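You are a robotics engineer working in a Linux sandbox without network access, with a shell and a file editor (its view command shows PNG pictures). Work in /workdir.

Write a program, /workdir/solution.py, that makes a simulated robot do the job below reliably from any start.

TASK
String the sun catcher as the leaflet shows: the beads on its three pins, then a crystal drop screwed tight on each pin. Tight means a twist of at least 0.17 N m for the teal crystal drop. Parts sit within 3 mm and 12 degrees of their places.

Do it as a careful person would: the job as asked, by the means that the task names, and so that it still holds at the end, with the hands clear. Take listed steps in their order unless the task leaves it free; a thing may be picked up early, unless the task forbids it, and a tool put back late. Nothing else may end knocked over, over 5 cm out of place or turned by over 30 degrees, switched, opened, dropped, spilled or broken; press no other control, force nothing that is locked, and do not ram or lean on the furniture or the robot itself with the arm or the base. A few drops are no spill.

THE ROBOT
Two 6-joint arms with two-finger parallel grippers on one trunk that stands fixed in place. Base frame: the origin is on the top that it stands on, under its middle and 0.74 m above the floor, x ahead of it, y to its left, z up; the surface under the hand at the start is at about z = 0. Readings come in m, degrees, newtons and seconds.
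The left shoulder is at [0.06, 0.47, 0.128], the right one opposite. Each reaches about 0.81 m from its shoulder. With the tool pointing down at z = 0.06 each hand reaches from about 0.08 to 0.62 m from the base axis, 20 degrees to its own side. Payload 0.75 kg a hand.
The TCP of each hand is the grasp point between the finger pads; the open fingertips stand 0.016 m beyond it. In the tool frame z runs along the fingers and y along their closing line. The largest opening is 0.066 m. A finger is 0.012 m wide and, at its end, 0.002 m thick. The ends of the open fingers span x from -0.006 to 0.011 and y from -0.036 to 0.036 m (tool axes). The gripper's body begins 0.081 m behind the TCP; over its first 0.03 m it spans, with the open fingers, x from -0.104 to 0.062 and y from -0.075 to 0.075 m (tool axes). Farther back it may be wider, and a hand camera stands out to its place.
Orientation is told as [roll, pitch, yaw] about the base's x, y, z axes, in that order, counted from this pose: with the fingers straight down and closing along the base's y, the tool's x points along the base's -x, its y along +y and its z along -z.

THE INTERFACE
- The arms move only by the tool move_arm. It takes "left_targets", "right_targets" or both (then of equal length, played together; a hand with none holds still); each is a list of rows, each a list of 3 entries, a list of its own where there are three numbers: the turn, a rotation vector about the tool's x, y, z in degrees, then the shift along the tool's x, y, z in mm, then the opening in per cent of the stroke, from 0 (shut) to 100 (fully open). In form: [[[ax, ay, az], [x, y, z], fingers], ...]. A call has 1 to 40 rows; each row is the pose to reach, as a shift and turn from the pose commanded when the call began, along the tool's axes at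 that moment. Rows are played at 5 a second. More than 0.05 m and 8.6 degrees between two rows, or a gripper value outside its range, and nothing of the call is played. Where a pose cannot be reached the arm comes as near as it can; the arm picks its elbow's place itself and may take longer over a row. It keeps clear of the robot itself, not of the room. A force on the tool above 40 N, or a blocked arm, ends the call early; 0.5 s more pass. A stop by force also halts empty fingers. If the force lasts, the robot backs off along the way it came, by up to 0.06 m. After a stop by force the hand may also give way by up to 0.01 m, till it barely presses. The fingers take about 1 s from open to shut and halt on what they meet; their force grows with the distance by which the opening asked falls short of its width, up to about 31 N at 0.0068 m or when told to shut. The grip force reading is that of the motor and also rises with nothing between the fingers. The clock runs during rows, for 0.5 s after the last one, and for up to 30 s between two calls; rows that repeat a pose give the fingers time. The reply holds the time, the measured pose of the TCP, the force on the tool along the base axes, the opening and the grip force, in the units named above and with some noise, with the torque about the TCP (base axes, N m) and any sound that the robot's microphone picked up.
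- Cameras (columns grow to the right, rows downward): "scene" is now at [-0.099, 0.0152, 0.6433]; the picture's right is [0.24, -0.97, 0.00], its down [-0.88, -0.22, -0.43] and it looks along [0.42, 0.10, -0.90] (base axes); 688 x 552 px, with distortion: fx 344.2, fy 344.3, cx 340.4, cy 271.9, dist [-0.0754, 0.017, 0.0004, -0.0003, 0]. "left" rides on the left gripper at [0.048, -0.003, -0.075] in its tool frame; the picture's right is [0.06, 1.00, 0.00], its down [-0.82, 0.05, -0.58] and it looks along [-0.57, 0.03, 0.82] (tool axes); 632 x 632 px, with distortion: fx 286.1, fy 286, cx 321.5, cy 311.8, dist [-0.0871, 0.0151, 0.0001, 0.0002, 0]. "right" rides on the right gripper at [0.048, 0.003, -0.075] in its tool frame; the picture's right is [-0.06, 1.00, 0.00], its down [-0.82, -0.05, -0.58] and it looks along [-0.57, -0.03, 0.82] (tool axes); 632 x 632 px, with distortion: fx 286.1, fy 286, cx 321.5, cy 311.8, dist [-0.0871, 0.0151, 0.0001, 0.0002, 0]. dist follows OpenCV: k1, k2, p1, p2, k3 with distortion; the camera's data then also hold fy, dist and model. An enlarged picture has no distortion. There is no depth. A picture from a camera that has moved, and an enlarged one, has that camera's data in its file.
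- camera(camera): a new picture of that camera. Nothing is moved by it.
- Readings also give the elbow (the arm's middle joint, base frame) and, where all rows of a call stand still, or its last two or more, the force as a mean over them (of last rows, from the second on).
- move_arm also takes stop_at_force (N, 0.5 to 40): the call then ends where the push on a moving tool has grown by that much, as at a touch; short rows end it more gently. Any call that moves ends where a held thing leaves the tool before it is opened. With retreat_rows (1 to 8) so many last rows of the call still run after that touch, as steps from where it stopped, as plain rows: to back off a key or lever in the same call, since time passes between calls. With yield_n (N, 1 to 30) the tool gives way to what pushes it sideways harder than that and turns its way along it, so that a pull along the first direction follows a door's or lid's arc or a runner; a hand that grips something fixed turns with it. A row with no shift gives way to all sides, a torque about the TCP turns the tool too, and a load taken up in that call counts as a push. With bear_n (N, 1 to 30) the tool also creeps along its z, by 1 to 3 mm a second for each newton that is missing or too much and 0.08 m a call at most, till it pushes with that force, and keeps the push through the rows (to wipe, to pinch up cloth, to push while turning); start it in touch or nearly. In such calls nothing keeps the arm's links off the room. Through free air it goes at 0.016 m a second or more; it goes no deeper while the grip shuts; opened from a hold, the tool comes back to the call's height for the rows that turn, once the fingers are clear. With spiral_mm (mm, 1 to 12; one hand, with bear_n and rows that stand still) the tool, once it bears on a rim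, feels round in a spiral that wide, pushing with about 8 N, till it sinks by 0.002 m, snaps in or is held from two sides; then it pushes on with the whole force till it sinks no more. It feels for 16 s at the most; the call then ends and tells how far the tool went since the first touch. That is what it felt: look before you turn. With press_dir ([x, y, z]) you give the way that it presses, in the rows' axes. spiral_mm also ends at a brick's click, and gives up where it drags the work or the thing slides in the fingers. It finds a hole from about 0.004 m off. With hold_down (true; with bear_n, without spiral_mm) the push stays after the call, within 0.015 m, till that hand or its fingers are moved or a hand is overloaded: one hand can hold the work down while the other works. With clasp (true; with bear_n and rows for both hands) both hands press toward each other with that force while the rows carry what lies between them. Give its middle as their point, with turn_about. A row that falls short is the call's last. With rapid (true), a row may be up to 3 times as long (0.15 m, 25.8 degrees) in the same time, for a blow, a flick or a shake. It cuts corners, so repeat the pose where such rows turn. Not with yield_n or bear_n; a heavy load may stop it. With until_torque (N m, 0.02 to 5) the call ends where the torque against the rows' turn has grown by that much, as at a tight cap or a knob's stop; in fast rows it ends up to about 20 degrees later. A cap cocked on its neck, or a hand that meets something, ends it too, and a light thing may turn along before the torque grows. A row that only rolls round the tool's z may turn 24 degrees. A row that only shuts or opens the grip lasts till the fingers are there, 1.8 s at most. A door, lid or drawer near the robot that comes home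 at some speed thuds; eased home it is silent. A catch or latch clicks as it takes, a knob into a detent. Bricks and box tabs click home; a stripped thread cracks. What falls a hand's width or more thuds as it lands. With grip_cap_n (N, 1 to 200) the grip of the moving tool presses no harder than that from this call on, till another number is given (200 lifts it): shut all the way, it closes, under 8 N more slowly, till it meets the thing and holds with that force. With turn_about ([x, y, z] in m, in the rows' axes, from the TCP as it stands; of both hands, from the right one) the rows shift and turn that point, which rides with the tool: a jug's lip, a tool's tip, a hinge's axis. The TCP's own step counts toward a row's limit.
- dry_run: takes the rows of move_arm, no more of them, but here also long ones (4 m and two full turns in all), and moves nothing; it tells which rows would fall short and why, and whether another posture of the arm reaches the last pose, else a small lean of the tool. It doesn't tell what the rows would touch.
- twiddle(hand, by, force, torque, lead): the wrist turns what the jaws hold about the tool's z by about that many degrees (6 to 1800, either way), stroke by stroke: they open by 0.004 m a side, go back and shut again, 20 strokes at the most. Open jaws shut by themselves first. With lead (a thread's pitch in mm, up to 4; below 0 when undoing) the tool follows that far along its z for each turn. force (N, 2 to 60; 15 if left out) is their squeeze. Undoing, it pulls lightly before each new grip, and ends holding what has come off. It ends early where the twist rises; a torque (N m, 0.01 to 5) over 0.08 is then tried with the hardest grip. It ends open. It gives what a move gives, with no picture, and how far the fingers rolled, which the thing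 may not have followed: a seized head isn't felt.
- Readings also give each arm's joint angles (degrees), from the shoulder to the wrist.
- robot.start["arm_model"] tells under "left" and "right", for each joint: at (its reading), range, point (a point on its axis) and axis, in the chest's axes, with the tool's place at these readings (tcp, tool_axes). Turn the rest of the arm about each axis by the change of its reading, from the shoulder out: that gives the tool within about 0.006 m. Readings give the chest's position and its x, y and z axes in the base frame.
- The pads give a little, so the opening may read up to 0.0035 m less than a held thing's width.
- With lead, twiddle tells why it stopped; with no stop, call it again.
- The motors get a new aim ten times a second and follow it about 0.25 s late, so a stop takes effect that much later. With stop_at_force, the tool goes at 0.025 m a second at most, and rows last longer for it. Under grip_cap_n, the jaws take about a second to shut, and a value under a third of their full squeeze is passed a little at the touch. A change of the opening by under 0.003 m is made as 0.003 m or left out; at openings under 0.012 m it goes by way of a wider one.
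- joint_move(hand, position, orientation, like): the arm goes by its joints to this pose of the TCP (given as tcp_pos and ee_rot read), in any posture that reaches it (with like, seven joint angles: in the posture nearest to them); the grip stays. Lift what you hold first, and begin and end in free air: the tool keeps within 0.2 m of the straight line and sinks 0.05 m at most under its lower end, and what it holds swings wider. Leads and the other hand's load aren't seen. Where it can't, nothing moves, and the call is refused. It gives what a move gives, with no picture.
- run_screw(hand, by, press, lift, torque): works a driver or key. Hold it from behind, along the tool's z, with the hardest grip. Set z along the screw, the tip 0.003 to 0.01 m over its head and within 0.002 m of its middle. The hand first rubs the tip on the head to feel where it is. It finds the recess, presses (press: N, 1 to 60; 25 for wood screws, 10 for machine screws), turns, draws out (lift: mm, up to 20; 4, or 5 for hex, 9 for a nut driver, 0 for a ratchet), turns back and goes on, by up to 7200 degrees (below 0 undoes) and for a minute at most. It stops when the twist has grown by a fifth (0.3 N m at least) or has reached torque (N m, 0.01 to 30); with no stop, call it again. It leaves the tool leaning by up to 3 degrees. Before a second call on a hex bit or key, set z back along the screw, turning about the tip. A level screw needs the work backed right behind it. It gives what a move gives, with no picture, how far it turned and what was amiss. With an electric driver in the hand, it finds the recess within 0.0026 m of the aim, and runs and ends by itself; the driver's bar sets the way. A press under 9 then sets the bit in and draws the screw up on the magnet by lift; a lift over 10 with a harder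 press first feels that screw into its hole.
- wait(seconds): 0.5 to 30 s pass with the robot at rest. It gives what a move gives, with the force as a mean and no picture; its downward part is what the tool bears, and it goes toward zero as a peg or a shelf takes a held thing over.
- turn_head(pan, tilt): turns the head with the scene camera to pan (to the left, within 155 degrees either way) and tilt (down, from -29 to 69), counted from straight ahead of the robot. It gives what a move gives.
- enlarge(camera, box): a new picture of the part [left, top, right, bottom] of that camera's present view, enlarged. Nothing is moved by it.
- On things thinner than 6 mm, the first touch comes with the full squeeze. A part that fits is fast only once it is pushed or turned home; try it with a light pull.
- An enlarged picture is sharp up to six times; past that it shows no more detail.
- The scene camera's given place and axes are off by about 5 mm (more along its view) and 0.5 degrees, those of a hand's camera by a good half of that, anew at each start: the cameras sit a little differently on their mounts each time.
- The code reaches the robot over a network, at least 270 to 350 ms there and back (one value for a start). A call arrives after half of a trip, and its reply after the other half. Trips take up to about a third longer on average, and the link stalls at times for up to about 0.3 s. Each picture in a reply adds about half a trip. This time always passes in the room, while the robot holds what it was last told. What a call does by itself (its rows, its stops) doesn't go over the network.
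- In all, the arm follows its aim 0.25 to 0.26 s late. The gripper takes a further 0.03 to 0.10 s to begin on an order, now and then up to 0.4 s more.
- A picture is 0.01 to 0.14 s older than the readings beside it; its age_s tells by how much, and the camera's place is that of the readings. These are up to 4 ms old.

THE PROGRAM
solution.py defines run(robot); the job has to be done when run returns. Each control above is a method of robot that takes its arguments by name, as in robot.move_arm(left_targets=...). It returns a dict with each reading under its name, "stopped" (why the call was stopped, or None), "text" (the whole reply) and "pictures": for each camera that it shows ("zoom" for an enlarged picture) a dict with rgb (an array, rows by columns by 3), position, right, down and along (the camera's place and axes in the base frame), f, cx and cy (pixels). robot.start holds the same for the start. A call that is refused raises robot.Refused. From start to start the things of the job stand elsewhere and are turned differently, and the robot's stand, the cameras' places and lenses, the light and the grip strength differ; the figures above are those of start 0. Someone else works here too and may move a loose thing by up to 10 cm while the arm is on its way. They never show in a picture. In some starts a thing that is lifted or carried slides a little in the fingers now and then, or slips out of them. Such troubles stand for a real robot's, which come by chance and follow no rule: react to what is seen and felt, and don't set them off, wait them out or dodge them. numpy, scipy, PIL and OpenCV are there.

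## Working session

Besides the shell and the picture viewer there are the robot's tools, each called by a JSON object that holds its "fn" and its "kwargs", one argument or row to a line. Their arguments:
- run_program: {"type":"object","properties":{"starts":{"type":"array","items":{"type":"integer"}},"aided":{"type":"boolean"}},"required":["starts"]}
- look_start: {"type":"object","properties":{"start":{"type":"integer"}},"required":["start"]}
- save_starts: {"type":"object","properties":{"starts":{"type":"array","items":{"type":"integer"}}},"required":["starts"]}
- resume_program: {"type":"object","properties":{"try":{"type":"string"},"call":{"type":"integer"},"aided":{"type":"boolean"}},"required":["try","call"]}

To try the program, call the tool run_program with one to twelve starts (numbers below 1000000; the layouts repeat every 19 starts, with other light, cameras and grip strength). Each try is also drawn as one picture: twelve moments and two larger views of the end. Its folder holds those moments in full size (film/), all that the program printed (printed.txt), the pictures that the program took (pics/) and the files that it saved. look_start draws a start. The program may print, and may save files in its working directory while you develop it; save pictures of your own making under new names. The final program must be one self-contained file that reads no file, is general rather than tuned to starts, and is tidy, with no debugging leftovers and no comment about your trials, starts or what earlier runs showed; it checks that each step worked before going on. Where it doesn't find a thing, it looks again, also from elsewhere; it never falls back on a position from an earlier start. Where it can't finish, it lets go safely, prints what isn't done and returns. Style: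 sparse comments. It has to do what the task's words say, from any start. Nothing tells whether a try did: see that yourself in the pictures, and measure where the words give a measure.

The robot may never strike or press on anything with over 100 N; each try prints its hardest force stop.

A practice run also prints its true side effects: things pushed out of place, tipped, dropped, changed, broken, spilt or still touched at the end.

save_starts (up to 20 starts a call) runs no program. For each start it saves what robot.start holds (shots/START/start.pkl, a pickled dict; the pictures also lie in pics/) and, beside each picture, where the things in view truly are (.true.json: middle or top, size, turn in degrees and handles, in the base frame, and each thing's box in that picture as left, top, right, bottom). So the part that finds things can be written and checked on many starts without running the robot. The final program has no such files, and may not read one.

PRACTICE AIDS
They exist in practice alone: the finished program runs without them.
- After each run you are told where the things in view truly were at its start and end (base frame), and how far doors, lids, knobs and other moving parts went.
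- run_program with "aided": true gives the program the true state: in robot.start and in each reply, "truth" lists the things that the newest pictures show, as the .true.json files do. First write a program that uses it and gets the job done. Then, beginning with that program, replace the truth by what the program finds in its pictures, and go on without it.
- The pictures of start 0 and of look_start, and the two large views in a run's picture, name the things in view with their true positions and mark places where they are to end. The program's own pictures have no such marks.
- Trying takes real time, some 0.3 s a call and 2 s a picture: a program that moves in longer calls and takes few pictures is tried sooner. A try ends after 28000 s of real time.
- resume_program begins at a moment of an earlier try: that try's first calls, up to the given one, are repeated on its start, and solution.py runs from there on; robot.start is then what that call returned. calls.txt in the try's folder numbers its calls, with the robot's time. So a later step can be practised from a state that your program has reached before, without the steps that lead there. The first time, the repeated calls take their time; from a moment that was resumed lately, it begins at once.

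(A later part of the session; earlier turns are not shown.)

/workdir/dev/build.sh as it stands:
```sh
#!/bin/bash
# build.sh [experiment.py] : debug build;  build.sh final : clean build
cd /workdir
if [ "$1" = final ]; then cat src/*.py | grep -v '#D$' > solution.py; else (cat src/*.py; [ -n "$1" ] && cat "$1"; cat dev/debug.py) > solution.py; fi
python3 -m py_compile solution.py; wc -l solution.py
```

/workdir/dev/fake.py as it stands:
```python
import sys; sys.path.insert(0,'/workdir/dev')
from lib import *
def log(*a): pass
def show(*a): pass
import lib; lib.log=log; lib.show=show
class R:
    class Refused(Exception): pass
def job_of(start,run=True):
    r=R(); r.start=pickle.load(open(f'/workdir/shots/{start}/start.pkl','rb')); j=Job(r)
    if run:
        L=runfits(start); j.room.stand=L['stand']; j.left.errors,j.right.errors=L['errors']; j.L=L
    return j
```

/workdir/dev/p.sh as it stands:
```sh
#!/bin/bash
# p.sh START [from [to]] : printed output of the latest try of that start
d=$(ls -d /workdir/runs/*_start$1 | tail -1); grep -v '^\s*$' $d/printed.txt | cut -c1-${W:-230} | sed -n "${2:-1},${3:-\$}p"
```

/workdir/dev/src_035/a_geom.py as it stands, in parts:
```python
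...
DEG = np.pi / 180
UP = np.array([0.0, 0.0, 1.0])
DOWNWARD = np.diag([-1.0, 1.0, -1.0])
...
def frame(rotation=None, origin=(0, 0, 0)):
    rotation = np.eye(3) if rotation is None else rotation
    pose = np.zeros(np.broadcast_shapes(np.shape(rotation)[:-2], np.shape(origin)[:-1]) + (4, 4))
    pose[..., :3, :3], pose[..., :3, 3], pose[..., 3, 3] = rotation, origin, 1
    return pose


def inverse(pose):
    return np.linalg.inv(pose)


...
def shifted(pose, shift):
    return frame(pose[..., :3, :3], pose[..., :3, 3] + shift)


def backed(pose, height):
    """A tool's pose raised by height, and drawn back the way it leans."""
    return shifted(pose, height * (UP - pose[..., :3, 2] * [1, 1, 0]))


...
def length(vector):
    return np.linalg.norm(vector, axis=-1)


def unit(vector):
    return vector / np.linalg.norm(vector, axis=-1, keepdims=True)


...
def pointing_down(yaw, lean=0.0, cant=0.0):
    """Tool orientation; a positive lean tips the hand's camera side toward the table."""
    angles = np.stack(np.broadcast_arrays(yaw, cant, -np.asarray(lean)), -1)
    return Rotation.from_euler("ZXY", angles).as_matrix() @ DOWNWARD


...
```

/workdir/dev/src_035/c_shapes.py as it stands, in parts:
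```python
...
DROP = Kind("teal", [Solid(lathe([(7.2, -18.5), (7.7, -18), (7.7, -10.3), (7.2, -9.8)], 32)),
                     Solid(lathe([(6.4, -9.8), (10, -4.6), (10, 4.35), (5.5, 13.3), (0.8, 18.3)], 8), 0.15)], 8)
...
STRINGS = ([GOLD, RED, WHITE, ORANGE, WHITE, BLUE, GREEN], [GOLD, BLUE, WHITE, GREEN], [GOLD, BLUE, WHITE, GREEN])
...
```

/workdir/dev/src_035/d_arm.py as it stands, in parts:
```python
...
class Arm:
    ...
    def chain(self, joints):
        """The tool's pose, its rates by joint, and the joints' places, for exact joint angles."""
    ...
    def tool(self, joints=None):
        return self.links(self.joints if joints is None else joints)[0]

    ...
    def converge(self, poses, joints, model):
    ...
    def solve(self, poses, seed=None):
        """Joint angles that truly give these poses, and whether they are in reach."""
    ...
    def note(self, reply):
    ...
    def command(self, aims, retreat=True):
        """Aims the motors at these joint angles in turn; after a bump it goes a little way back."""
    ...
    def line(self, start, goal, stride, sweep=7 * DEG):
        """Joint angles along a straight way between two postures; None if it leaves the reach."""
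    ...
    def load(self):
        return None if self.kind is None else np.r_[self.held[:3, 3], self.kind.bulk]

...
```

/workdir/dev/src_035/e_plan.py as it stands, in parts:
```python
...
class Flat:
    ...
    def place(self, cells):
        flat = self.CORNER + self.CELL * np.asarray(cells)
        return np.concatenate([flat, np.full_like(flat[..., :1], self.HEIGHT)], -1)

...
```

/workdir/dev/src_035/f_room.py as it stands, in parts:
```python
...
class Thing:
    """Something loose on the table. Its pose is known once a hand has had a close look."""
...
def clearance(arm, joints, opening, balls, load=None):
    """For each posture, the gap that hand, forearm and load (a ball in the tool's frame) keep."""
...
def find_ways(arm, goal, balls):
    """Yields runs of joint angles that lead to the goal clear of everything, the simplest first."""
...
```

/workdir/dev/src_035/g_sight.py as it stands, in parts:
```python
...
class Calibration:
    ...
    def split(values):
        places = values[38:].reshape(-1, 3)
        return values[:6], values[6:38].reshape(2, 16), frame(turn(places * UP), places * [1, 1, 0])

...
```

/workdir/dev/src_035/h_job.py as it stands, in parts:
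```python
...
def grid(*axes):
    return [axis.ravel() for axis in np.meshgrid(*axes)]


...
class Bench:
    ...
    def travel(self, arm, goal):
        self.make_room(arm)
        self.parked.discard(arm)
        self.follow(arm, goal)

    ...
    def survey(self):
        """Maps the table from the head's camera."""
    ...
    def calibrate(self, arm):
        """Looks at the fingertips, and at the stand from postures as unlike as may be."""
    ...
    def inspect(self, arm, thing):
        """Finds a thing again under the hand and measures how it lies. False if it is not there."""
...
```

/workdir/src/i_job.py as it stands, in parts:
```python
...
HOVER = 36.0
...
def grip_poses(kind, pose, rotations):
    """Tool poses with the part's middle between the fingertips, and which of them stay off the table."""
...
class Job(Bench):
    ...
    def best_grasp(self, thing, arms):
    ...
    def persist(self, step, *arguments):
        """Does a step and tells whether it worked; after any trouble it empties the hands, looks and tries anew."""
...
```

```bash
cd /workdir && W=420 dev/p.sh 5713 | grep -v '^  #' | sed -n 1,125p | grep -vE '^(left_|right_|chest|head|time_s)' | cut -c1-330 | head -110
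```

```text
map [288.9  59.1] teal:376,72 teal:288,202 teal:50,-72 red:361,-417 red:218,-17 orange:455,290 orange:244,-356 green:249,286 green:244,-413 green:130,-60 green:116,121 blue:210,156 blue:163,-113 blue:157,-8 purple:362,-353 purple:349,-63 purple:305,-357 purple:242,-64 gold:497,361 gold:258,388 gold:194,116 white:420,16 white:307
cal left 6 6 [-0.9 -0.3 -0.7  3.   1.3 -0.8 -0.1 -0.1 -0.9 -0. ] [-2.9  1.6  2. ] [ 0.2  0.2 -0. ] [282.4  59.8] t 73.1
stand change [ 0.3  0.1 -0.2] [ 0.  -0.1 -0. ]
map [282.4  59.8] teal:370,73 teal:281,203 teal:45,-73 red:356,-416 red:212,-17 orange:447,291 orange:238,-356 green:242,287 green:239,-413 green:124,-59 green:109,121 blue:203,156 blue:158,-113 blue:151,-8 purple:356,-352 purple:343,-63 purple:299,-356 purple:235,-64 gold:490,362 gold:251,389 gold:188,116 white:414,17 white:302
TARGET teal [ 44.6 -72.6   8. ]
plan teal [ 44.6 -72.6   8. ] left 15.2 36.0 [88.3 45.9 51.8  6.6 84.9 72.3] t 80.4
 at [ 45.6 -73.5  10.8] dz 1.48 tilt 90.06
dry left hand would fall short: row 6 (row 6: the arm would meet the robot's body; short by 0.004 m and 0.0 degrees; no clear posture 
dry left hand would fall short: row 6 (row 6: the arm would meet the robot's body; short by 0.008 m and 0.0 degrees; no clear posture 
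plan teal [ 45.6 -73.5  10.8] left 30.95 36.0 [  74.2   39.    76.2   44.5   69.4 -104.8] t 89.9
 at [ 45.4 -73.1  10.5] dz 0.45 tilt 90.39
plan teal [ 45.4 -73.1  10.5] left 30.36 36.0 [  74.2   39.2   76.    44.5   69.6 -105. ] t 100.8
STOP  -0.3, -0.1]
left joints allow a turn about the tool's z of: [70.0, -280.0]
 short [5.5 0.7 6.1]
Trouble: the left arm was stopped: out of reach.
stand change [ 0.1  0.  -0. ] [ 0.  -0.1  0. ]
map [282.4  59.7] teal:369,73 teal:281,203 teal:45,-73 red:356,-416 red:212,-17 orange:447,291 orange:238,-355 green:241,287 green:239,-413 green:124,-59 green:109,121 blue:203,156 blue:158,-113 blue:151,-8 purple:356,-352 purple:343,-63 purple:300,-356 purple:235,-64 gold:490,362 gold:251,389 gold:188,116 white:414,17 white:302
plan teal [ 45.4 -73.1  10.5] left 29.95 36.0 [77.6 37.9 74.  33.8 68.  83.3] t 119.7
 at [ 45.8 -73.4  10.4] dz 0.47 tilt 90.19
plan teal [ 45.8 -73.4  10.4] left 29.18 36.0 [77.6 38.  73.9 33.8 67.9 83.4] t 129.1
STOP  -0.3, -0.1]
left joints allow a turn about the tool's z of: [250.0, -90.0]
 short [5.8 1.3 7.6]
Trouble: the left arm was stopped: out of reach.
stand change [0.1 0.  0. ] [ 0.  -0.1 -0. ]
map [282.4  59.7] teal:369,73 teal:281,203 teal:46,-73 red:356,-416 red:212,-17 orange:447,291 orange:238,-356 green:242,287 green:239,-413 green:124,-59 green:109,121 blue:203,156 blue:158,-113 blue:151,-8 purple:356,-352 purple:343,-63 purple:300,-356 purple:235,-64 gold:490,362 gold:251,388 gold:188,116 white:414,17 white:302
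dry right hand would fall short: row 4, 6 (row 4: the arm would meet the robot's body; short by 0.037 m and 0.0 degrees; no clear post
dry right hand would fall short: row 4, 6 (row 4: the arm would meet the robot's body; short by 0.036 m and 0.0 degrees; no clear post
dry right hand would fall short: row 4, 6 (row 4: the arm would meet the robot's body; short by 0.037 m and 0.0 degrees; no clear post
dry right hand would fall short: row 4, 6 (row 4: the arm would meet the robot's body; short by 0.039 m and 0.0 degrees; no clear post
dry right hand would fall short: row 4, 6 (row 4: the arm would meet the robot's body; short by 0.035 m and 0.0 degrees; no clear post
plan teal [ 45.8 -73.4  10.4] left 35.87 36.0 [77.6 38.  73.9 33.8 67.9 83.4] t 143.3
 at [ 45.8 -73.2  10.3] dz 0.32 tilt 90.15
dry right hand would fall short: row 4, 6 (row 4: the arm would meet the robot's body; short by 0.039 m and 0.0 degrees; no clear post
dry right hand would fall short: row 4, 6 (row 4: the arm would meet the robot's body; short by 0.038 m and 0.0 degrees; no clear post
dry right hand would fall short: row 4, 6 (row 4: the arm would meet the robot's body; short by 0.037 m and 0.0 degrees; no clear post
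dry right hand would fall short: row 4, 6 (row 4: the arm would meet the robot's body; short by 0.039 m and 0.0 degrees; no clear post
dry right hand would fall short: row 4, 6 (row 4: the arm would meet the robot's body; short by 0.036 m and 0.0 degrees; no clear post
plan teal [ 45.8 -73.2  10.3] left 35.18 36.0 [77.6 37.9 74.  33.8 67.9 83.4] t 164.2
 at [ 45.6 -73.5  10.2] dz 0.21 tilt 90.17
dry right hand would fall short: row 4, 6 (row 4: the arm would meet the robot's body; short by 0.039 m and 0.0 degrees; no clear post
dry right hand would fall short: row 4, 6 (row 4: the arm would meet the robot's body; short by 0.038 m and 0.0 degrees; no clear post
dry right hand would fall short: row 4, 6 (row 4: the arm would meet the robot's body; short by 0.037 m and 0.0 degrees; no clear post
dry right hand would fall short: row 4, 6 (row 4: the arm would meet the robot's body; short by 0.038 m and 0.0 degrees; no clear post
dry right hand would fall short: row 4, 6 (row 4: the arm would meet the robot's body; short by 0.035 m and 0.0 degrees; no clear post
plan teal [ 45.6 -73.5  10.2] left 35.24 36.0 [77.6 38.  73.9 33.8 67.9 83.4] t 181.9
 at [ 45.8 -73.3  10.2] dz 0.37 tilt 90.18
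dry right hand would fall short: row 4, 6 (row 4: the arm would meet the robot's body; short by 0.039 m and 0.0 degrees; no clear post
dry right hand would fall short: row 4, 6 (row 4: the arm would meet the robot's body; short by 0.037 m and 0.0 degrees; no clear post
dry right hand would fall short: row 4, 6 (row 4: the arm would meet the robot's body; short by 0.037 m and 0.0 degrees; no clear post
dry right hand would fall short: row 4, 6 (row 4: the arm would meet the robot's body; short by 0.039 m and 0.0 degrees; no clear post
plan teal [ 45.8 -73.3  10.2] left 35.14 36.0 [77.6 38.  73.9 33.8 67.9 83.3] t 199.7
STOP -0.3, -0.1]
left joints allow a turn about the tool's z of: [250.0, -90.0]
 short [3.4 0.4 9.6]
Trouble: the left arm was stopped: out of reach.
stand change [0.1 0.  0. ] [ 0.  -0.1 -0. ]
map [282.4  59.7] teal:370,73 teal:281,203 teal:46,-73 red:356,-416 red:212,-17 orange:447,291 orange:238,-355 green:241,287 green:239,-413 green:124,-59 green:109,121 blue:203,156 blue:158,-113 blue:151,-8 purple:356,-352 purple:343,-63 purple:299,-356 purple:235,-64 gold:490,362 gold:251,389 gold:188,116 white:414,17 white:302
dry right hand would fall short: row 4, 6 (row 4: the arm would meet the robot's body; short by 0.039 m and 0.0 degrees; no clear post
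dry right hand would fall short: row 4, 6 (row 4: the arm would meet the robot's body; short by 0.037 m and 0.0 degrees; no clear post
dry right hand would fall short: row 4, 6 (row 4: the arm would meet the robot's body; short by 0.037 m and 0.0 degrees; no clear post
dry right hand would fall short: row 4, 6 (row 4: the arm would meet the robot's body; short by 0.039 m and 0.0 degrees; no clear post
dry right hand would fall short: row 4, 6 (row 4: the arm would meet the robot's body; short by 0.035 m and 0.0 degrees; no clear post
plan teal [ 45.8 -73.3  10.2] left 36.43 36.0 [  74.2   39.2   76.    44.5   69.6 -105. ] t 220.7
 at [ 45.7 -73.2  10.1] dz 0.16 tilt 90.46
dry right hand would fall short: row 4, 6 (row 4: the arm would meet the robot's body; short by 0.039 m and 0.0 degrees; no clear post
dry right hand would fall short: row 4, 6 (row 4: the arm would meet the robot's body; short by 0.037 m and 0.0 degrees; no clear post
dry right hand would fall short: row 4, 6 (row 4: the arm would meet the robot's body; short by 0.039 m and 0.0 degrees; no clear post
dry right hand would fall short: row 4, 6 (row 4: the arm would meet the robot's body; short by 0.038 m and 0.0 degrees; no clear post
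dry right hand would fall short: row 4, 6 (row 4: the arm would meet the robot's body; short by 0.035 m and 0.0 degrees; no clear post
plan teal [ 45.7 -73.2  10.1] left 36.33 36.0 [  74.2   39.2   75.9   44.5   69.7 -105.1] t 243.8
 at [ 45.7 -73.   10.2] dz 0.29 tilt 90.49
dry right hand would fall short: row 4, 6 (row 4: the arm would meet the robot's body; short by 0.039 m and 0.0 degrees; no clear post
dry right hand would fall short: row 4, 6 (row 4: the arm would meet the robot's body; short by 0.038 m and 0.0 degrees; no clear post
dry right hand would fall short: row 4, 6 (row 4: the arm would meet the robot's body; short by 0.039 m and 0.0 degrees; no clear post
dry right hand would fall short: row 4, 6 (row 4: the arm would meet the robot's body; short by 0.036 m and 0.0 degrees; no clear post
plan teal [ 45.7 -73.   10.2] left 36.54 36.0 [  74.2   39.2   76.    44.5   69.7 -105.1] t 265.1
 at [ 46.  -73.   10.2] dz 0.23 tilt 90.47
dry right hand would fall short: row 4, 6 (row 4: the arm would meet the robot's body; short by 0.039 m and 0.0 degrees; no clear post
dry right hand would fall short: row 4, 6 (row 4: the arm would meet the robot's body; short by 0.039 m and 0.0 degrees; no clear post
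dry right hand would fall short: row 4, 6 (row 4: the arm would meet the robot's body; short by 0.037 m and 0.0 degrees; no clear post
dry right hand would fall short: row 4, 6 (row 4: the arm would meet the robot's body; short by 0.035 m and 0.0 degrees; no clear post
plan teal [ 46.  -73.   10.2] left 36.65 36.0 [  74.2   39.2   75.9   44.5   69.7 -105.1] t 285.0
STOP  -0.3, -0.1]
left joints allow a turn about the tool's z of: [60.0, -30.0]
 short [-1.3 -1.   7.1]
Trouble: the left arm was stopped: out of reach.
stand change [ 0.1  0.  -0. ] [ 0.  -0.1 -0. ]
```

View /workdir/runs/037_start5713/film.png

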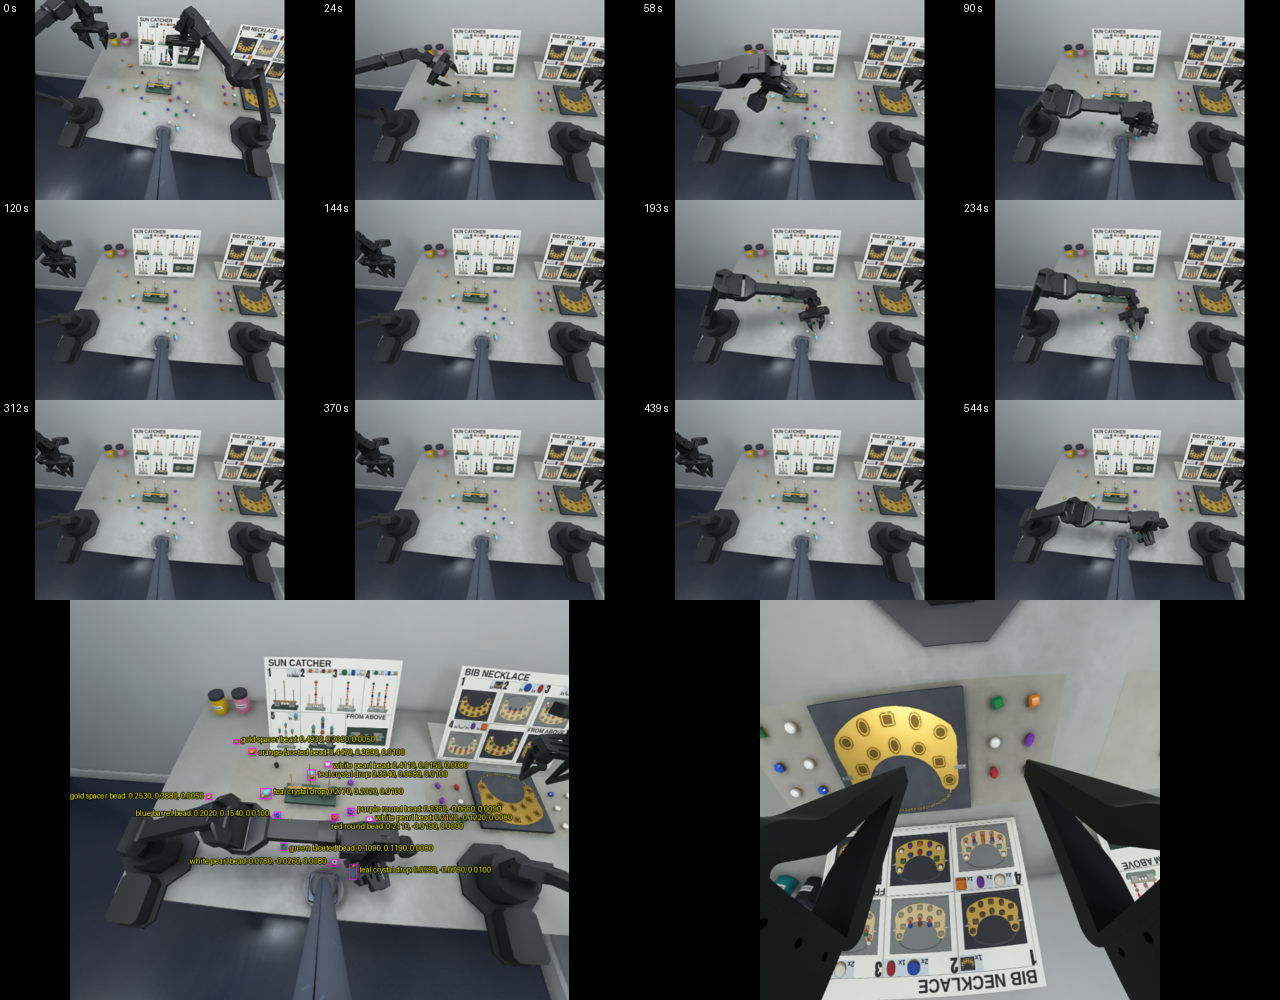

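```bash
cd /workdir && f=runs/037_start5713/printed.txt; grep -n -A9 '^STOP' $f | cut -c1-420 | sed -n 1,11p; echo ...; grep -v '^\s*$' $f | grep -v '^  #' | grep -vE '^(left_|right_|chest|head|time_s|map|stand change|dry right|left joints)' | cut -c1-210 | sed -n 50,95p | uniq -c | head -50; grep -m1 -o 'dry right.*' $f
```

```text
24:STOP  -0.3, -0.1]
25-right_ft_force: [-0.6, -0.8, 0.2]
26-right_moment: [0.01, 0.0, 0.01]
27-right_width: 0.066
28-right_gripper_force: 0.1
29-right_joint angles: [-4.6, -32.5, 0.0, 119.9, 1.2, 92.6, -4.5]
30-right_elbow: [-0.0511, -0.461, 0.4131]
31-left joints allow a turn about the tool's z of: [70.0, -280.0]
32-chest position: [0.0002, 0.0001, 0.1279]
33-chest axes: [[1.0, 0.0, 0.0], [0.0, 1.0, 0.0], [0.0, 0.0, 1.0]]
--
...
      1  at [ 44.9 -73.6   9.9] dz -0.01 tilt 90.49
      1 plan teal [ 44.9 -73.6   9.9] left 42.38 36.0 [  74.3   39.1   76.2   44.6   69.3 -104.9] t 416.7
      1  at [ 46.  -73.3  10.3] dz 0.36 tilt 90.46
      1 plan teal [ 46.  -73.3  10.3] left 42.47 36.0 [  74.2   39.2   75.9   44.5   69.7 -105. ] t 438.0
      1  at [ 45.8 -73.2  10.2] dz 0.2 tilt 90.44
      1 plan teal [ 45.8 -73.2  10.2] left 42.64 36.0 [  74.2   39.2   75.9   44.5   69.7 -105. ] t 459.1
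      1 STOP , -0.3, -0.1]
      1  short [2.3 0.4 7.5]
      1 Trouble: the left arm was stopped: out of reach.
      1 plan teal [ 45.8 -73.2  10.2] left 45.47 53.0 [ 90.8  58.1  29.4   0.4 101.4  20.5] t 488.1
      1  at [ 45.6 -73.3  10.3] dz 0.31 tilt 90.31
      1 plan teal [ 45.6 -73.3  10.3] left 45.33 53.0 [ 90.8  58.1  29.3   0.4 101.4  20.8] t 510.6
      1  at [ 45.5 -73.3   9.9] dz -0.11 tilt 90.16
      1 plan teal [ 45.5 -73.3   9.9] left 45.37 53.0 [ 90.8  58.   29.5   0.4 101.3  20.8] t 531.2
      1  at [ 53.4 -76.3   9.9] dz 4.06 tilt 90.16
      1 plan teal [ 53.4 -76.3   9.9] left 26.7 36.0 [81.8 46.6 53.8 19.  83.3 78.1] t 540.0
     18 Trouble: the left arm has no clear way.
      1 TARGET teal [281.2 202.8   8. ]
     11 Trouble: the left arm has no clear way.
dry right hand would fall short: row 4, 6 (row 4: the arm would meet the robot's body; short by 0.037 m and 0.0 degrees; no clear post
```

```bash
cd /workdir && cat > dev/exp16.py <<'EOF'
def _dry(arm, postures, opening):
    lead = np.linspace(arm.joints, postures[0], 4)[1:-1]
    rows = arm.rows(np.vstack([arm.aim, lead + arm.drag[:, 0], np.array(postures) + arm.drag[:, 0]]), opening)
    text = arm.robot.dry_run(**{arm.side + "_targets": rows})["text"]
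    return text
def run(robot):
    job=Job(robot); job.persist(job.prepare)
    thing=min([t for t in job.room.things if t.name=='teal'],key=lambda t:length(t.place[:2]))
    arm,pose,look,opening=job.best_grasp(thing,[job.left]); arm.opening=opening; job.travel(arm,look); job.inspect(arm,thing)
    job.calibrate(job.right); job.survey()
    job.room.things=[t for t in job.room.things if t is thing or t.name in('purple','black','teal')]
    job.room.strung=[list(STRINGS[0]),list(STRINGS[1])+[DROP],list(STRINGS[2])+[DROP]]
    print('pose',thing.pose[:3,3],thing.pose[:3,2]*100); out=[]
    yaw0=np.arctan2(thing.pose[1,2],thing.pose[0,2])
    side,skew,lean,cant=grid([0,np.pi],np.array([0,-20,20,-40,40,90])*DEG,np.array([-44,-22,0,22,44])*DEG,np.array([-20,0,20])*DEG)
    rot=pointing_down(yaw0+side+skew,lean,cant); poses,clear=grip_poses(DROP,thing.pose,rot)
    for arm in job.arms:
        q,found=arm.solve(poses); cl=clearance(arm,q,36,job.room.balls(thing))
        for i in np.flatnonzero(found&(cl>-25)):
            look=arm.solve(backed(poses[i],HOVER),q[i])[0]
            inward=-unit(thing.place*[1,1,0])
            qs=[look,q[i]]+[arm.solve(shifted(poses[i],m*(inward-0.5*UP)),q[i])[0] for m in (5,10,20)]
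            t=_dry(arm,qs,36)
            out.append((arm.side,side[i]/DEG,skew[i]/DEG,lean[i]/DEG,cant[i]/DEG,cl[i],clear[i],q[i],poses[i],t))
    pickle.dump(dict(out=out,pose=thing.pose,errors=[a.errors for a in job.arms],stand=job.room.stand),open('probe.pkl','wb')); print(len(out))
EOF
dev/build.sh dev/exp16.py
cat > dev/t_stuck3.py <<'EOF'
from fake import *
np.set_printoptions(precision=1,suppress=True,linewidth=170)
j=job_of(1913,False); l=j.left
L=pickle.load(open('/workdir/runs/037_start5713/log.pkl','rb')); l.errors=L['errors'][0]; j.room.stand=L['stand']
j.room.strung=[list(STRINGS[0]),list(STRINGS[1])+[DROP],list(STRINGS[2])+[DROP]]
j.room.things=[Thing('teal',np.array([53,-76,10.])),Thing('white',np.array([76,-26,9.])),Thing('green',np.array([124,-60,9.]))]
l.opening=l.width=36
balls=j.room.balls()
goal=l.solve(frame(DOWNWARD,[250,480,230]))[0]
for q in ([90.8,58,29.5,0.4,101.3,20.8],):
    a=np.array(q)*DEG; l.joints=a
    print(l.tool(a)[:3,3],clearance(l,a[None],36,balls),clearance(l,a[None],36,j.room.balls(j.room.things[0])),len(list(find_ways(l,goal,balls))))
    for b in (10,20,40,60,80,120,160,200):
        q2,ok=l.solve(backed(l.tool(a),b),a); print('  ',b,ok,q2/DEG,clearance(l,q2[None],36,balls))
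print(L['fits'][-1]['joints']/DEG)
a=L['fits'][-1]['joints']; l.joints=a; print(l.tool(a)[:3,3],clearance(l,a[None],36,balls),len(list(find_ways(l,goal,balls))))
EOF
cd dev; python3 t_stuck3.py
```

```text
1945 solution.py
[ 49. -83.  56.] [8.2] [20.3] 43
   10 False [ 90.7  59.8  24.    0.4 105.   21. ] [18.4]
   20 False [ 90.7  63.3  15.1   0.5 110.3  21.3] [28.3]
   40 False [ 90.6  51.1  36.4   0.2 101.3  20.5] [23.9]
   60 False [ 90.5  52.   31.1   0.2 105.7  20.6] [31.8]
   80 False [ 90.4  51.2  29.5   0.2 108.1  20.6] [32.]
   120 False [ 90.1  48.   29.5   0.  111.3  20.4] [29.7]
   160 False [ 89.9  45.1  29.5  -0.2 114.2  20.2] [32.8]
   200 False [ 89.7  42.4  29.5  -0.4 117.   19.9] [32.2]
[ 89.2  61.9  29.4   2.7 100.   18.8]
[ 56.6 -82.   19. ] [-4.8] 32
```

{"fn": "run_program", "kwargs": {
  "starts": [5713]
}}

```text
start 5713: the program ran to its end; ended at 139 s after 60 calls; force stops 0; side effects: none; picture: runs/038_start5713/film.png
truly, at the start (base frame, m): gold spacer bead middle [0.493, 0.362, 0.005], turned -50.0 degrees; blue barrel bead middle [0.202, 0.154, 0.01], turned -165.0 degrees; white pearl bead middle [0.076, -0.026, 0.008], turned 14.0 degrees; green faceted bead middle [0.124, -0.061, 0.008], turned 101.0 degrees; gold spacer bead middle [0.19, 0.115, 0.005], turned -1.0 degrees; red round bead middle [0.211, -0.019, 0.009], turned -55.0 degrees; white pearl bead middle [0.135, -0.16, 0.008], turned 65.0 degrees; orange faceted bead middle [0.447, 0.289, 0.01], turned 5.0 degrees; white pearl bead middle [0.411, 0.015, 0.008], turned -7.0 degrees; blue barrel bead middle [0.151, -0.01, 0.01], turned 93.0 degrees; green faceted bead middle [0.109, 0.119, 0.008], turned 134.0 degrees; gold spacer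 bead middle [0.253, 0.388, 0.005], turned -159.0 degrees; blue barrel bead middle [0.157, -0.115, 0.01], turned 120.0 degrees; white pearl bead middle [0.212, -0.122, 0.008], turned 156.0 degrees; green faceted bead middle [0.242, 0.285, 0.008], turned -45.0 degrees; teal crystal drop middle [0.047, -0.073, 0.01], turned 20.0 degrees
truly, at the end (base frame, m): gold spacer bead middle [0.493, 0.362, 0.005], turned -50.0 degrees; blue barrel bead middle [0.202, 0.154, 0.01], turned -165.0 degrees; white pearl bead middle [0.076, -0.026, 0.008], turned 14.0 degrees; green faceted bead middle [0.124, -0.061, 0.008], turned 101.0 degrees; gold spacer bead middle [0.19, 0.115, 0.005], turned -1.0 degrees; red round bead middle [0.211, -0.019, 0.009], turned -55.0 degrees; white pearl bead middle [0.135, -0.16, 0.008], turned 65.0 degrees; orange faceted bead middle [0.447, 0.289, 0.01], turned 5.0 degrees; white pearl bead middle [0.411, 0.015, 0.008], turned -7.0 degrees; blue barrel bead middle [0.151, -0.01, 0.01], turned 93.0 degrees; green faceted bead middle [0.109, 0.119, 0.008], turned 134.0 degrees; gold spacer bead middle [0.253, 0.388, 0.005], turned -159.0 degrees; blue barrel bead middle [0.157, -0.115, 0.01], turned 120.0 degrees; white pearl bead middle [0.212, -0.122, 0.008], turned 156.0 degrees; green faceted bead middle [0.242, 0.285, 0.008], turned -45.0 degrees; teal crystal drop middle [0.029, -0.161, 0.01], turned -32.0 degrees
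```

```bash
cd /workdir && dev/p.sh 5713 | cut -c1-200 | tail -20; cat > dev/t_x.py <<'EOF'
from fake import *
np.set_printoptions(precision=1,suppress=True,linewidth=170)
j=job_of(1913,False); l=j.left
L=pickle.load(open('/workdir/runs/037_start5713/log.pkl','rb')); l.errors=L['errors'][0]
for f in L['fits'][-14:]:
    if f['joints'] is not None: print(f['n'],f['tag'],f['joints']/DEG,l.tool(f['joints'])[:3,3])
EOF
cd dev; python3 t_x.py; tail -32 ../runs/037_start5713/calls.txt | tr '\n' ';'
```

```text
map [283.4  58.2] teal:283,201 teal:45,-74 red:356,-417 red:212,-18 orange:449,289 orange:239,-357 green:243,285 green:239,-414 green:125,-61 green:110,120 blue:204,155 blue:158,-114 blue:152,-10 purp
plan teal [ 45.2 -73.6   8. ] left 14.77 36.0 [88.2 46.  51.1  6.6 85.6 72.2] t 79.8
  # 10 teal sh 0.00 rim 0.00 m 0.02 n 0 [ 5.   2.9 -9.1] [  1.1   6.2 -11.9]
  # 11 fingers sh 0.84 rim 0.00 m 0.81 n 217 [ 0.9  2.  -1.7] [0.2 0.5 0. ]
  # 12 stand sh 0.91 rim 0.00 m 0.83 n 586 [ 0.3 -2.1  0.8] [ 1.  -0.9 -0.8]
  # 13 stand sh 0.99 rim 0.00 m 0.95 n 654 [-4.7 -3.7 -2.5] [ 1.  -0.6 -0.2]
  # 14 stand sh 0.85 rim 0.00 m 0.84 n 557 [4.1 0.2 4. ] [-0.6  1.1  0.1]
  # 15 stand sh 0.98 rim 0.00 m 0.94 n 677 [ 1.1 -0.4  1.3] [-0.3  0.3  0. ]
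cal right 4 4 [-0.7 -0.7 -0.2  2.1  1.   0.5 -0.1 -0.4 -0.7  0.6] [ 1.1 -0.5  2.7] [ 0.2 -0.2  0. ] [282.9  59.7] t 131.2
  # 16 head sh 0.95 rim 0.00 m 0.90 n 528 [1.3 0.7 0. ] [-0.   0.1  0.1]
stand change [ 0.3  0.2 -0.4] [ 0.  -0.1  0. ]
map [282.9  59.7] teal:282,203 teal:30,-157 red:355,-416 red:212,-16 orange:448,291 orange:237,-355 green:243,287 green:238,-412 green:124,-59 green:110,122 blue:204,157 blue:158,-113 blue:151,-8 purp
Traceback (most recent call last):
  File "solution.py", line 1932, in run
    try: _run(robot)
         ~~~~^^^^^^^
  File "solution.py", line 1891, in run
    print('pose',thing.pose[:3,3],thing.pose[:3,2]*100); out=[]
                 ~~~~~~~~~~^^^^^^
TypeError: 'NoneType' object is not subscriptable
20 teal [  72.8   40.9   75.4   44.5   68.3 -106.3] [ 90.3 -66.4  41. ]
21 teal [  72.5   40.8   75.8   44.7   67.9 -106.8] [ 92.5 -66.1  40.4]
23 teal [76.6 39.9 74.  34.4 67.4 82.1] [ 79.1 -63.6  36.7]
24 teal [76.  39.5 74.2 34.3 66.1 81.9] [ 87.3 -66.6  38.7]
25 teal [75.7 39.4 73.7 34.2 66.6 81.9] [ 90.4 -67.4  41.8]
27 teal [  73.6   40.5   77.1   45.4   67.4 -106.8] [ 80.2 -63.8  37.8]
28 teal [  73.    40.6   76.7   45.5   67.5 -106.1] [ 86.6 -65.4  39.7]
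29 teal [  72.7   40.8   76.3   45.1   68.1 -105.9] [ 89.1 -64.   38.8]
31 teal [ 89.9  60.7  29.8   2.9 102.   18.4] [ 49.  -76.1  30.4]
32 teal [89.3 61.3 29.7  2.9 99.8 18.8] [ 55.  -82.6  22.8]
33 teal [ 89.2  61.9  29.4   2.7 100.   18.8] [ 56.6 -82.   19. ]
296 500.0 s move_arm;297 500.3 s camera;298 501.1 s enlarge;299 504.6 s dry_run;300 510.6 s move_arm;301 510.9 s dry_run;302 511.2 s dry_run;303 511.5 s dry_run;304 511.8 s dry_run;305 512.2 s dry_run;306 512.5 s dry_run;307 512.9 s dry_run;308 513.2 s dry_run;309 513.6 s dry_run;310 519.7 s move_arm;311 520.0 s camera;312 520.8 s enlarge;313 524.2 s dry_run;314 531.2 s move_arm;315 531.6 s dry_run;316 531.9 s dry_run;317 532.2 s dry_run;318 532.5 s dry_run;319 532.8 s dry_run;320 533.2 s dry_run;321 533.5 s dry_run;322 533.8 s dry_run;323 534.2 s dry_run;324 540.0 s move_arm;325 540.3 s camera;326 541.1 s enlarge;327 543.6 s dry_run;
```

```bash
cd /workdir; grep -l joint_move dev/*.py; grep -rh -m2 -o 'dry.*' runs/0[0-2]*/printed.txt | awk 'length>200' | head -3 | cut -c1-700
```

```text
dev/exp3.py
dry left hand would fall short: row 18, 19, 20, 21, 22, 23, 24, 25, 26, 27, 28, 29, 30, 31, 32, 33, 34, 35, 36 (row 18: joint 6 at its end (1 is at the shoulder); short by 0.004 m and 172.0 degrees; another posture of the arm reaches the last pose)
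dry left hand would fall short: row 21, 22, 23, 24, 25, 26, 27, 28, 29, 30, 31, 32, 33, 34, 35, 36 (row 21: joint 6 at its end (1 is at the shoulder); short by 0.002 m and 157.0 degrees; another posture of the arm reaches the last pose)
dry left hand would fall short: row 1, 2, 3, 4, 5, 6 (row 1: the arm would meet the robot's body; short by 0.001 m and 6.0 degrees; no clear posture reaches the last pose from here; it does with the tool turned by [8.0, 8.0, -10.0] degrees about the base axes)
```

```bash
cd /workdir && grep -c 'stopped: out of reach' runs/03[0-6]*/printed.txt runs/02[6-9]*/printed.txt | grep -v ':0'; grep -A14 -m1 '^STOP' runs/037_start5713/printed.txt | tail -5 | cut -c1-500
```

```text
runs/035_start5713/printed.txt:1
runs/029_start1913/printed.txt:2
head pan, tilt: [4.9, 60.0] [ 56.4 -70.4  25.5] [  76.4   42.2   76.6   46.2   65.6 -106.5] [  76.9   41.5   77.2   47.3   65.1 -107. ]
 short [5.5 0.7 6.1]
Trouble: the left arm was stopped: out of reach.
  # 12 head sh 0.95 rim 0.00 m 0.90 n 527 [ 1.4  1.2 -0.6] [-0. -0. -0.]
stand change [ 0.1  0.  -0. ] [ 0.  -0.1  0. ]
```

```bash
cd /workdir; cat > dev/exp17.py <<'EOF'
def run(robot):
    np.set_printoptions(precision=2)
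    job=Job(robot); job.persist(job.survey); arm=job.left
    A=arm.solve(frame(DOWNWARD,[200,250,230]))[0]; job.travel(arm,A)
    def probe():
        js=[]
        for s in (1,-1):
            arm.command(np.array([A+s*4*DEG,A,A,A])); js.append(arm.joints.copy())
        return np.mean(js,0)
    def halt(kind):
        if kind=='body': goal=arm.solve(frame(pointing_down(np.pi/2),[20,30,200]))[0]; path=arm.line(A,goal,20)
        if kind=='body1': 
            goal=arm.solve(frame(pointing_down(np.pi/2),[20,30,200]))[0]; path=arm.line(A,goal,20)
        aims=np.vstack([arm.aim,path]); rows=arm.rows(aims,arm.opening)
        print('DRY',robot.dry_run(left_targets=rows)['text'][:200])
        r=robot.move_arm(left_targets=rows); arm.note(r)
        print('TEXT',r['stopped'],'|',[l for l in r['text'].split('\n') if not re.match('(left|right|chest|head|time)',l)])
        return aims
    sag=A-probe(); print('sag',sag/DEG); print('again',(A-probe())/DEG)
    for kind in ('body','body','body'):
        J0=probe(); aims=halt(kind); Jh=arm.joints.copy(); arm.note(robot.wait(seconds=1.5)); print('halt',Jh/DEG,'then',(arm.joints-Jh)/DEG)
        n=length(aims-Jh).argmin(); print('nearest aims',n,len(aims)); print((aims[max(n-1,0):n+2]-Jh)/DEG)
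        arm.aim=Jh; arm.command(arm.line(Jh,A,20)); J1=probe(); print('J1-J0',(J1-J0)/DEG)
        T=lambda q: arm.chain(q)[0]
        C=T(A+J1-J0)@inverse(T(A))@T(Jh); print('implied cmd - Jh',(arm.converge(C,Jh,arm.chain)[0]-Jh)/DEG)
        arm.aim=A+J1-J0; arm.command(np.array([A,A]))
    P=arm.chain(A)[0]
    for k in range(2):
        J0=probe(); arm.command(np.array([A+0.2]))
        r=robot.joint_move(hand='left',position=(P[:3,3]/1000).tolist(),orientation=Rotation.from_matrix(P[:3,:3]@DOWNWARD.T).as_euler('xyz',degrees=True).tolist())
        arm.note(r); Jm=arm.joints.copy(); arm.aim=A; J1=probe(); print('joint_move at',(Jm-A)/DEG,'J1-J0',(J1-J0)/DEG)
EOF
dev/build.sh dev/exp17.py
```

```text
1951 solution.py
```

{"fn": "run_program", "kwargs": {
  "starts": [5713]
}}

```text
start 5713: the program ran to its end; ended at 26 s after 14 calls; force stops 0; side effects: none; picture: runs/039_start5713/film.png
truly, at the start (base frame, m): gold spacer bead middle [0.493, 0.362, 0.005], turned -50.0 degrees; blue barrel bead middle [0.202, 0.154, 0.01], turned -165.0 degrees; white pearl bead middle [0.076, -0.026, 0.008], turned 14.0 degrees; green faceted bead middle [0.124, -0.061, 0.008], turned 101.0 degrees; gold spacer bead middle [0.19, 0.115, 0.005], turned -1.0 degrees; red round bead middle [0.211, -0.019, 0.009], turned -55.0 degrees; white pearl bead middle [0.135, -0.16, 0.008], turned 65.0 degrees; orange faceted bead middle [0.447, 0.289, 0.01], turned 5.0 degrees; white pearl bead middle [0.411, 0.015, 0.008], turned -7.0 degrees; blue barrel bead middle [0.151, -0.01, 0.01], turned 93.0 degrees; green faceted bead middle [0.109, 0.119, 0.008], turned 134.0 degrees; gold spacer bead middle [0.253, 0.388, 0.005], turned -159.0 degrees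; blue barrel bead middle [0.157, -0.115, 0.01], turned 120.0 degrees; white pearl bead middle [0.212, -0.122, 0.008], turned 156.0 degrees; green faceted bead middle [0.242, 0.285, 0.008], turned -45.0 degrees; teal crystal drop middle [0.047, -0.073, 0.01], turned 20.0 degrees
truly, at the end (base frame, m): gold spacer bead middle [0.493, 0.362, 0.005], turned -50.0 degrees; blue barrel bead middle [0.202, 0.154, 0.01], turned -165.0 degrees; white pearl bead middle [0.076, -0.026, 0.008], turned 14.0 degrees; green faceted bead middle [0.124, -0.061, 0.008], turned 101.0 degrees; gold spacer bead middle [0.19, 0.115, 0.005], turned -1.0 degrees; red round bead middle [0.211, -0.019, 0.009], turned -55.0 degrees; white pearl bead middle [0.135, -0.16, 0.008], turned 65.0 degrees; orange faceted bead middle [0.447, 0.289, 0.01], turned 5.0 degrees; white pearl bead middle [0.411, 0.015, 0.008], turned -7.0 degrees; blue barrel bead middle [0.151, -0.01, 0.01], turned 93.0 degrees; green faceted bead middle [0.109, 0.119, 0.008], turned 134.0 degrees; gold spacer bead middle [0.253, 0.388, 0.005], turned -159.0 degrees; blue barrel bead middle [0.157, -0.115, 0.01], turned 120.0 degrees; white pearl bead middle [0.212, -0.122, 0.008], turned 156.0 degrees; green faceted bead middle [0.242, 0.285, 0.008], turned -45.0 degrees; teal crystal drop middle [0.047, -0.073, 0.01], turned 20.0 degrees
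```

```bash
cd /workdir && W=400 dev/p.sh 5713 | tail -n +3
```

```text
sag [-0.16 -0.25 -0.18  0.66  0.21 -0.11]
again [-0.33 -0.26 -0.01  0.69 -0.06 -0.19]
Traceback (most recent call last):
  File "solution.py", line 1938, in run
    try: _run(robot)
         ~~~~^^^^^^^
  File "solution.py", line 1899, in run
    J0=probe(); aims=halt(kind); Jh=arm.joints.copy(); arm.note(robot.wait(seconds=1.5)); print('halt',Jh/DEG,'then',(arm.joints-Jh)/DEG)
                     ~~~~^^^^^^
  File "solution.py", line 1892, in halt
    aims=np.vstack([arm.aim,path]); rows=arm.rows(aims,arm.opening)
ValueError: all the input array dimensions except for the concatenation axis must match exactly, but along dimension 1, the array at index 0 has size 6 and the array at index 1 has size 1
```

```bash
cd /workdir && python3 - <<'EOF'
s=open('dev/exp17.py').read()
a=s.index("        if kind=='body':"); b=s.index("        aims=np.vstack")
s=s[:a]+"        B=arm.solve(frame(DOWNWARD,[140,130,70]))[0]; goal=arm.solve(frame(DOWNWARD,[30,70,70]),B)[0]; path=np.vstack([np.linspace(A,B,12)[1:],np.linspace(B,goal,kind)[1:]])\n"+s[b:]
s=s.replace("('body','body','body')","(6,14,25)").replace("arm.command(arm.line(Jh,A,20))","arm.command(np.vstack([np.linspace(Jh,aims[11],6),np.linspace(aims[11],A,10)]))")
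open('dev/exp17.py','w').write(s)
EOF
dev/build.sh dev/exp17.py
```

```text
1949 solution.py
```

{"fn": "run_program", "kwargs": {
  "starts": [5713]
}}

```text
start 5713: the program ran to its end; ended at 110 s after 51 calls; force stops 0; side effects: none; picture: runs/040_start5713/film.png
truly, at the start (base frame, m): gold spacer bead middle [0.493, 0.362, 0.005], turned -50.0 degrees; blue barrel bead middle [0.202, 0.154, 0.01], turned -165.0 degrees; white pearl bead middle [0.076, -0.026, 0.008], turned 14.0 degrees; green faceted bead middle [0.124, -0.061, 0.008], turned 101.0 degrees; gold spacer bead middle [0.19, 0.115, 0.005], turned -1.0 degrees; red round bead middle [0.211, -0.019, 0.009], turned -55.0 degrees; white pearl bead middle [0.135, -0.16, 0.008], turned 65.0 degrees; orange faceted bead middle [0.447, 0.289, 0.01], turned 5.0 degrees; white pearl bead middle [0.411, 0.015, 0.008], turned -7.0 degrees; blue barrel bead middle [0.151, -0.01, 0.01], turned 93.0 degrees; green faceted bead middle [0.109, 0.119, 0.008], turned 134.0 degrees; gold spacer bead middle [0.253, 0.388, 0.005], turned -159.0 degrees; blue barrel bead middle [0.157, -0.115, 0.01], turned 120.0 degrees; white pearl bead middle [0.212, -0.122, 0.008], turned 156.0 degrees; green faceted bead middle [0.242, 0.285, 0.008], turned -45.0 degrees; teal crystal drop middle [0.047, -0.073, 0.01], turned 20.0 degrees
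truly, at the end (base frame, m): gold spacer bead middle [0.493, 0.362, 0.005], turned -50.0 degrees; blue barrel bead middle [0.202, 0.154, 0.01], turned -165.0 degrees; white pearl bead middle [0.076, -0.026, 0.008], turned 14.0 degrees; green faceted bead middle [0.124, -0.061, 0.008], turned 101.0 degrees; gold spacer bead middle [0.19, 0.115, 0.005], turned -1.0 degrees; red round bead middle [0.211, -0.019, 0.009], turned -55.0 degrees; white pearl bead middle [0.135, -0.16, 0.008], turned 65.0 degrees; orange faceted bead middle [0.447, 0.289, 0.01], turned 5.0 degrees; white pearl bead middle [0.411, 0.015, 0.008], turned -7.0 degrees; blue barrel bead middle [0.151, -0.01, 0.01], turned 93.0 degrees; green faceted bead middle [0.109, 0.119, 0.008], turned 134.0 degrees; gold spacer bead middle [0.253, 0.388, 0.005], turned -159.0 degrees; blue barrel bead middle [0.157, -0.115, 0.01], turned 120.0 degrees; white pearl bead middle [0.212, -0.122, 0.008], turned 156.0 degrees; green faceted bead middle [0.242, 0.285, 0.008], turned -45.0 degrees; teal crystal drop middle [0.047, -0.073, 0.01], turned 20.0 degrees
```

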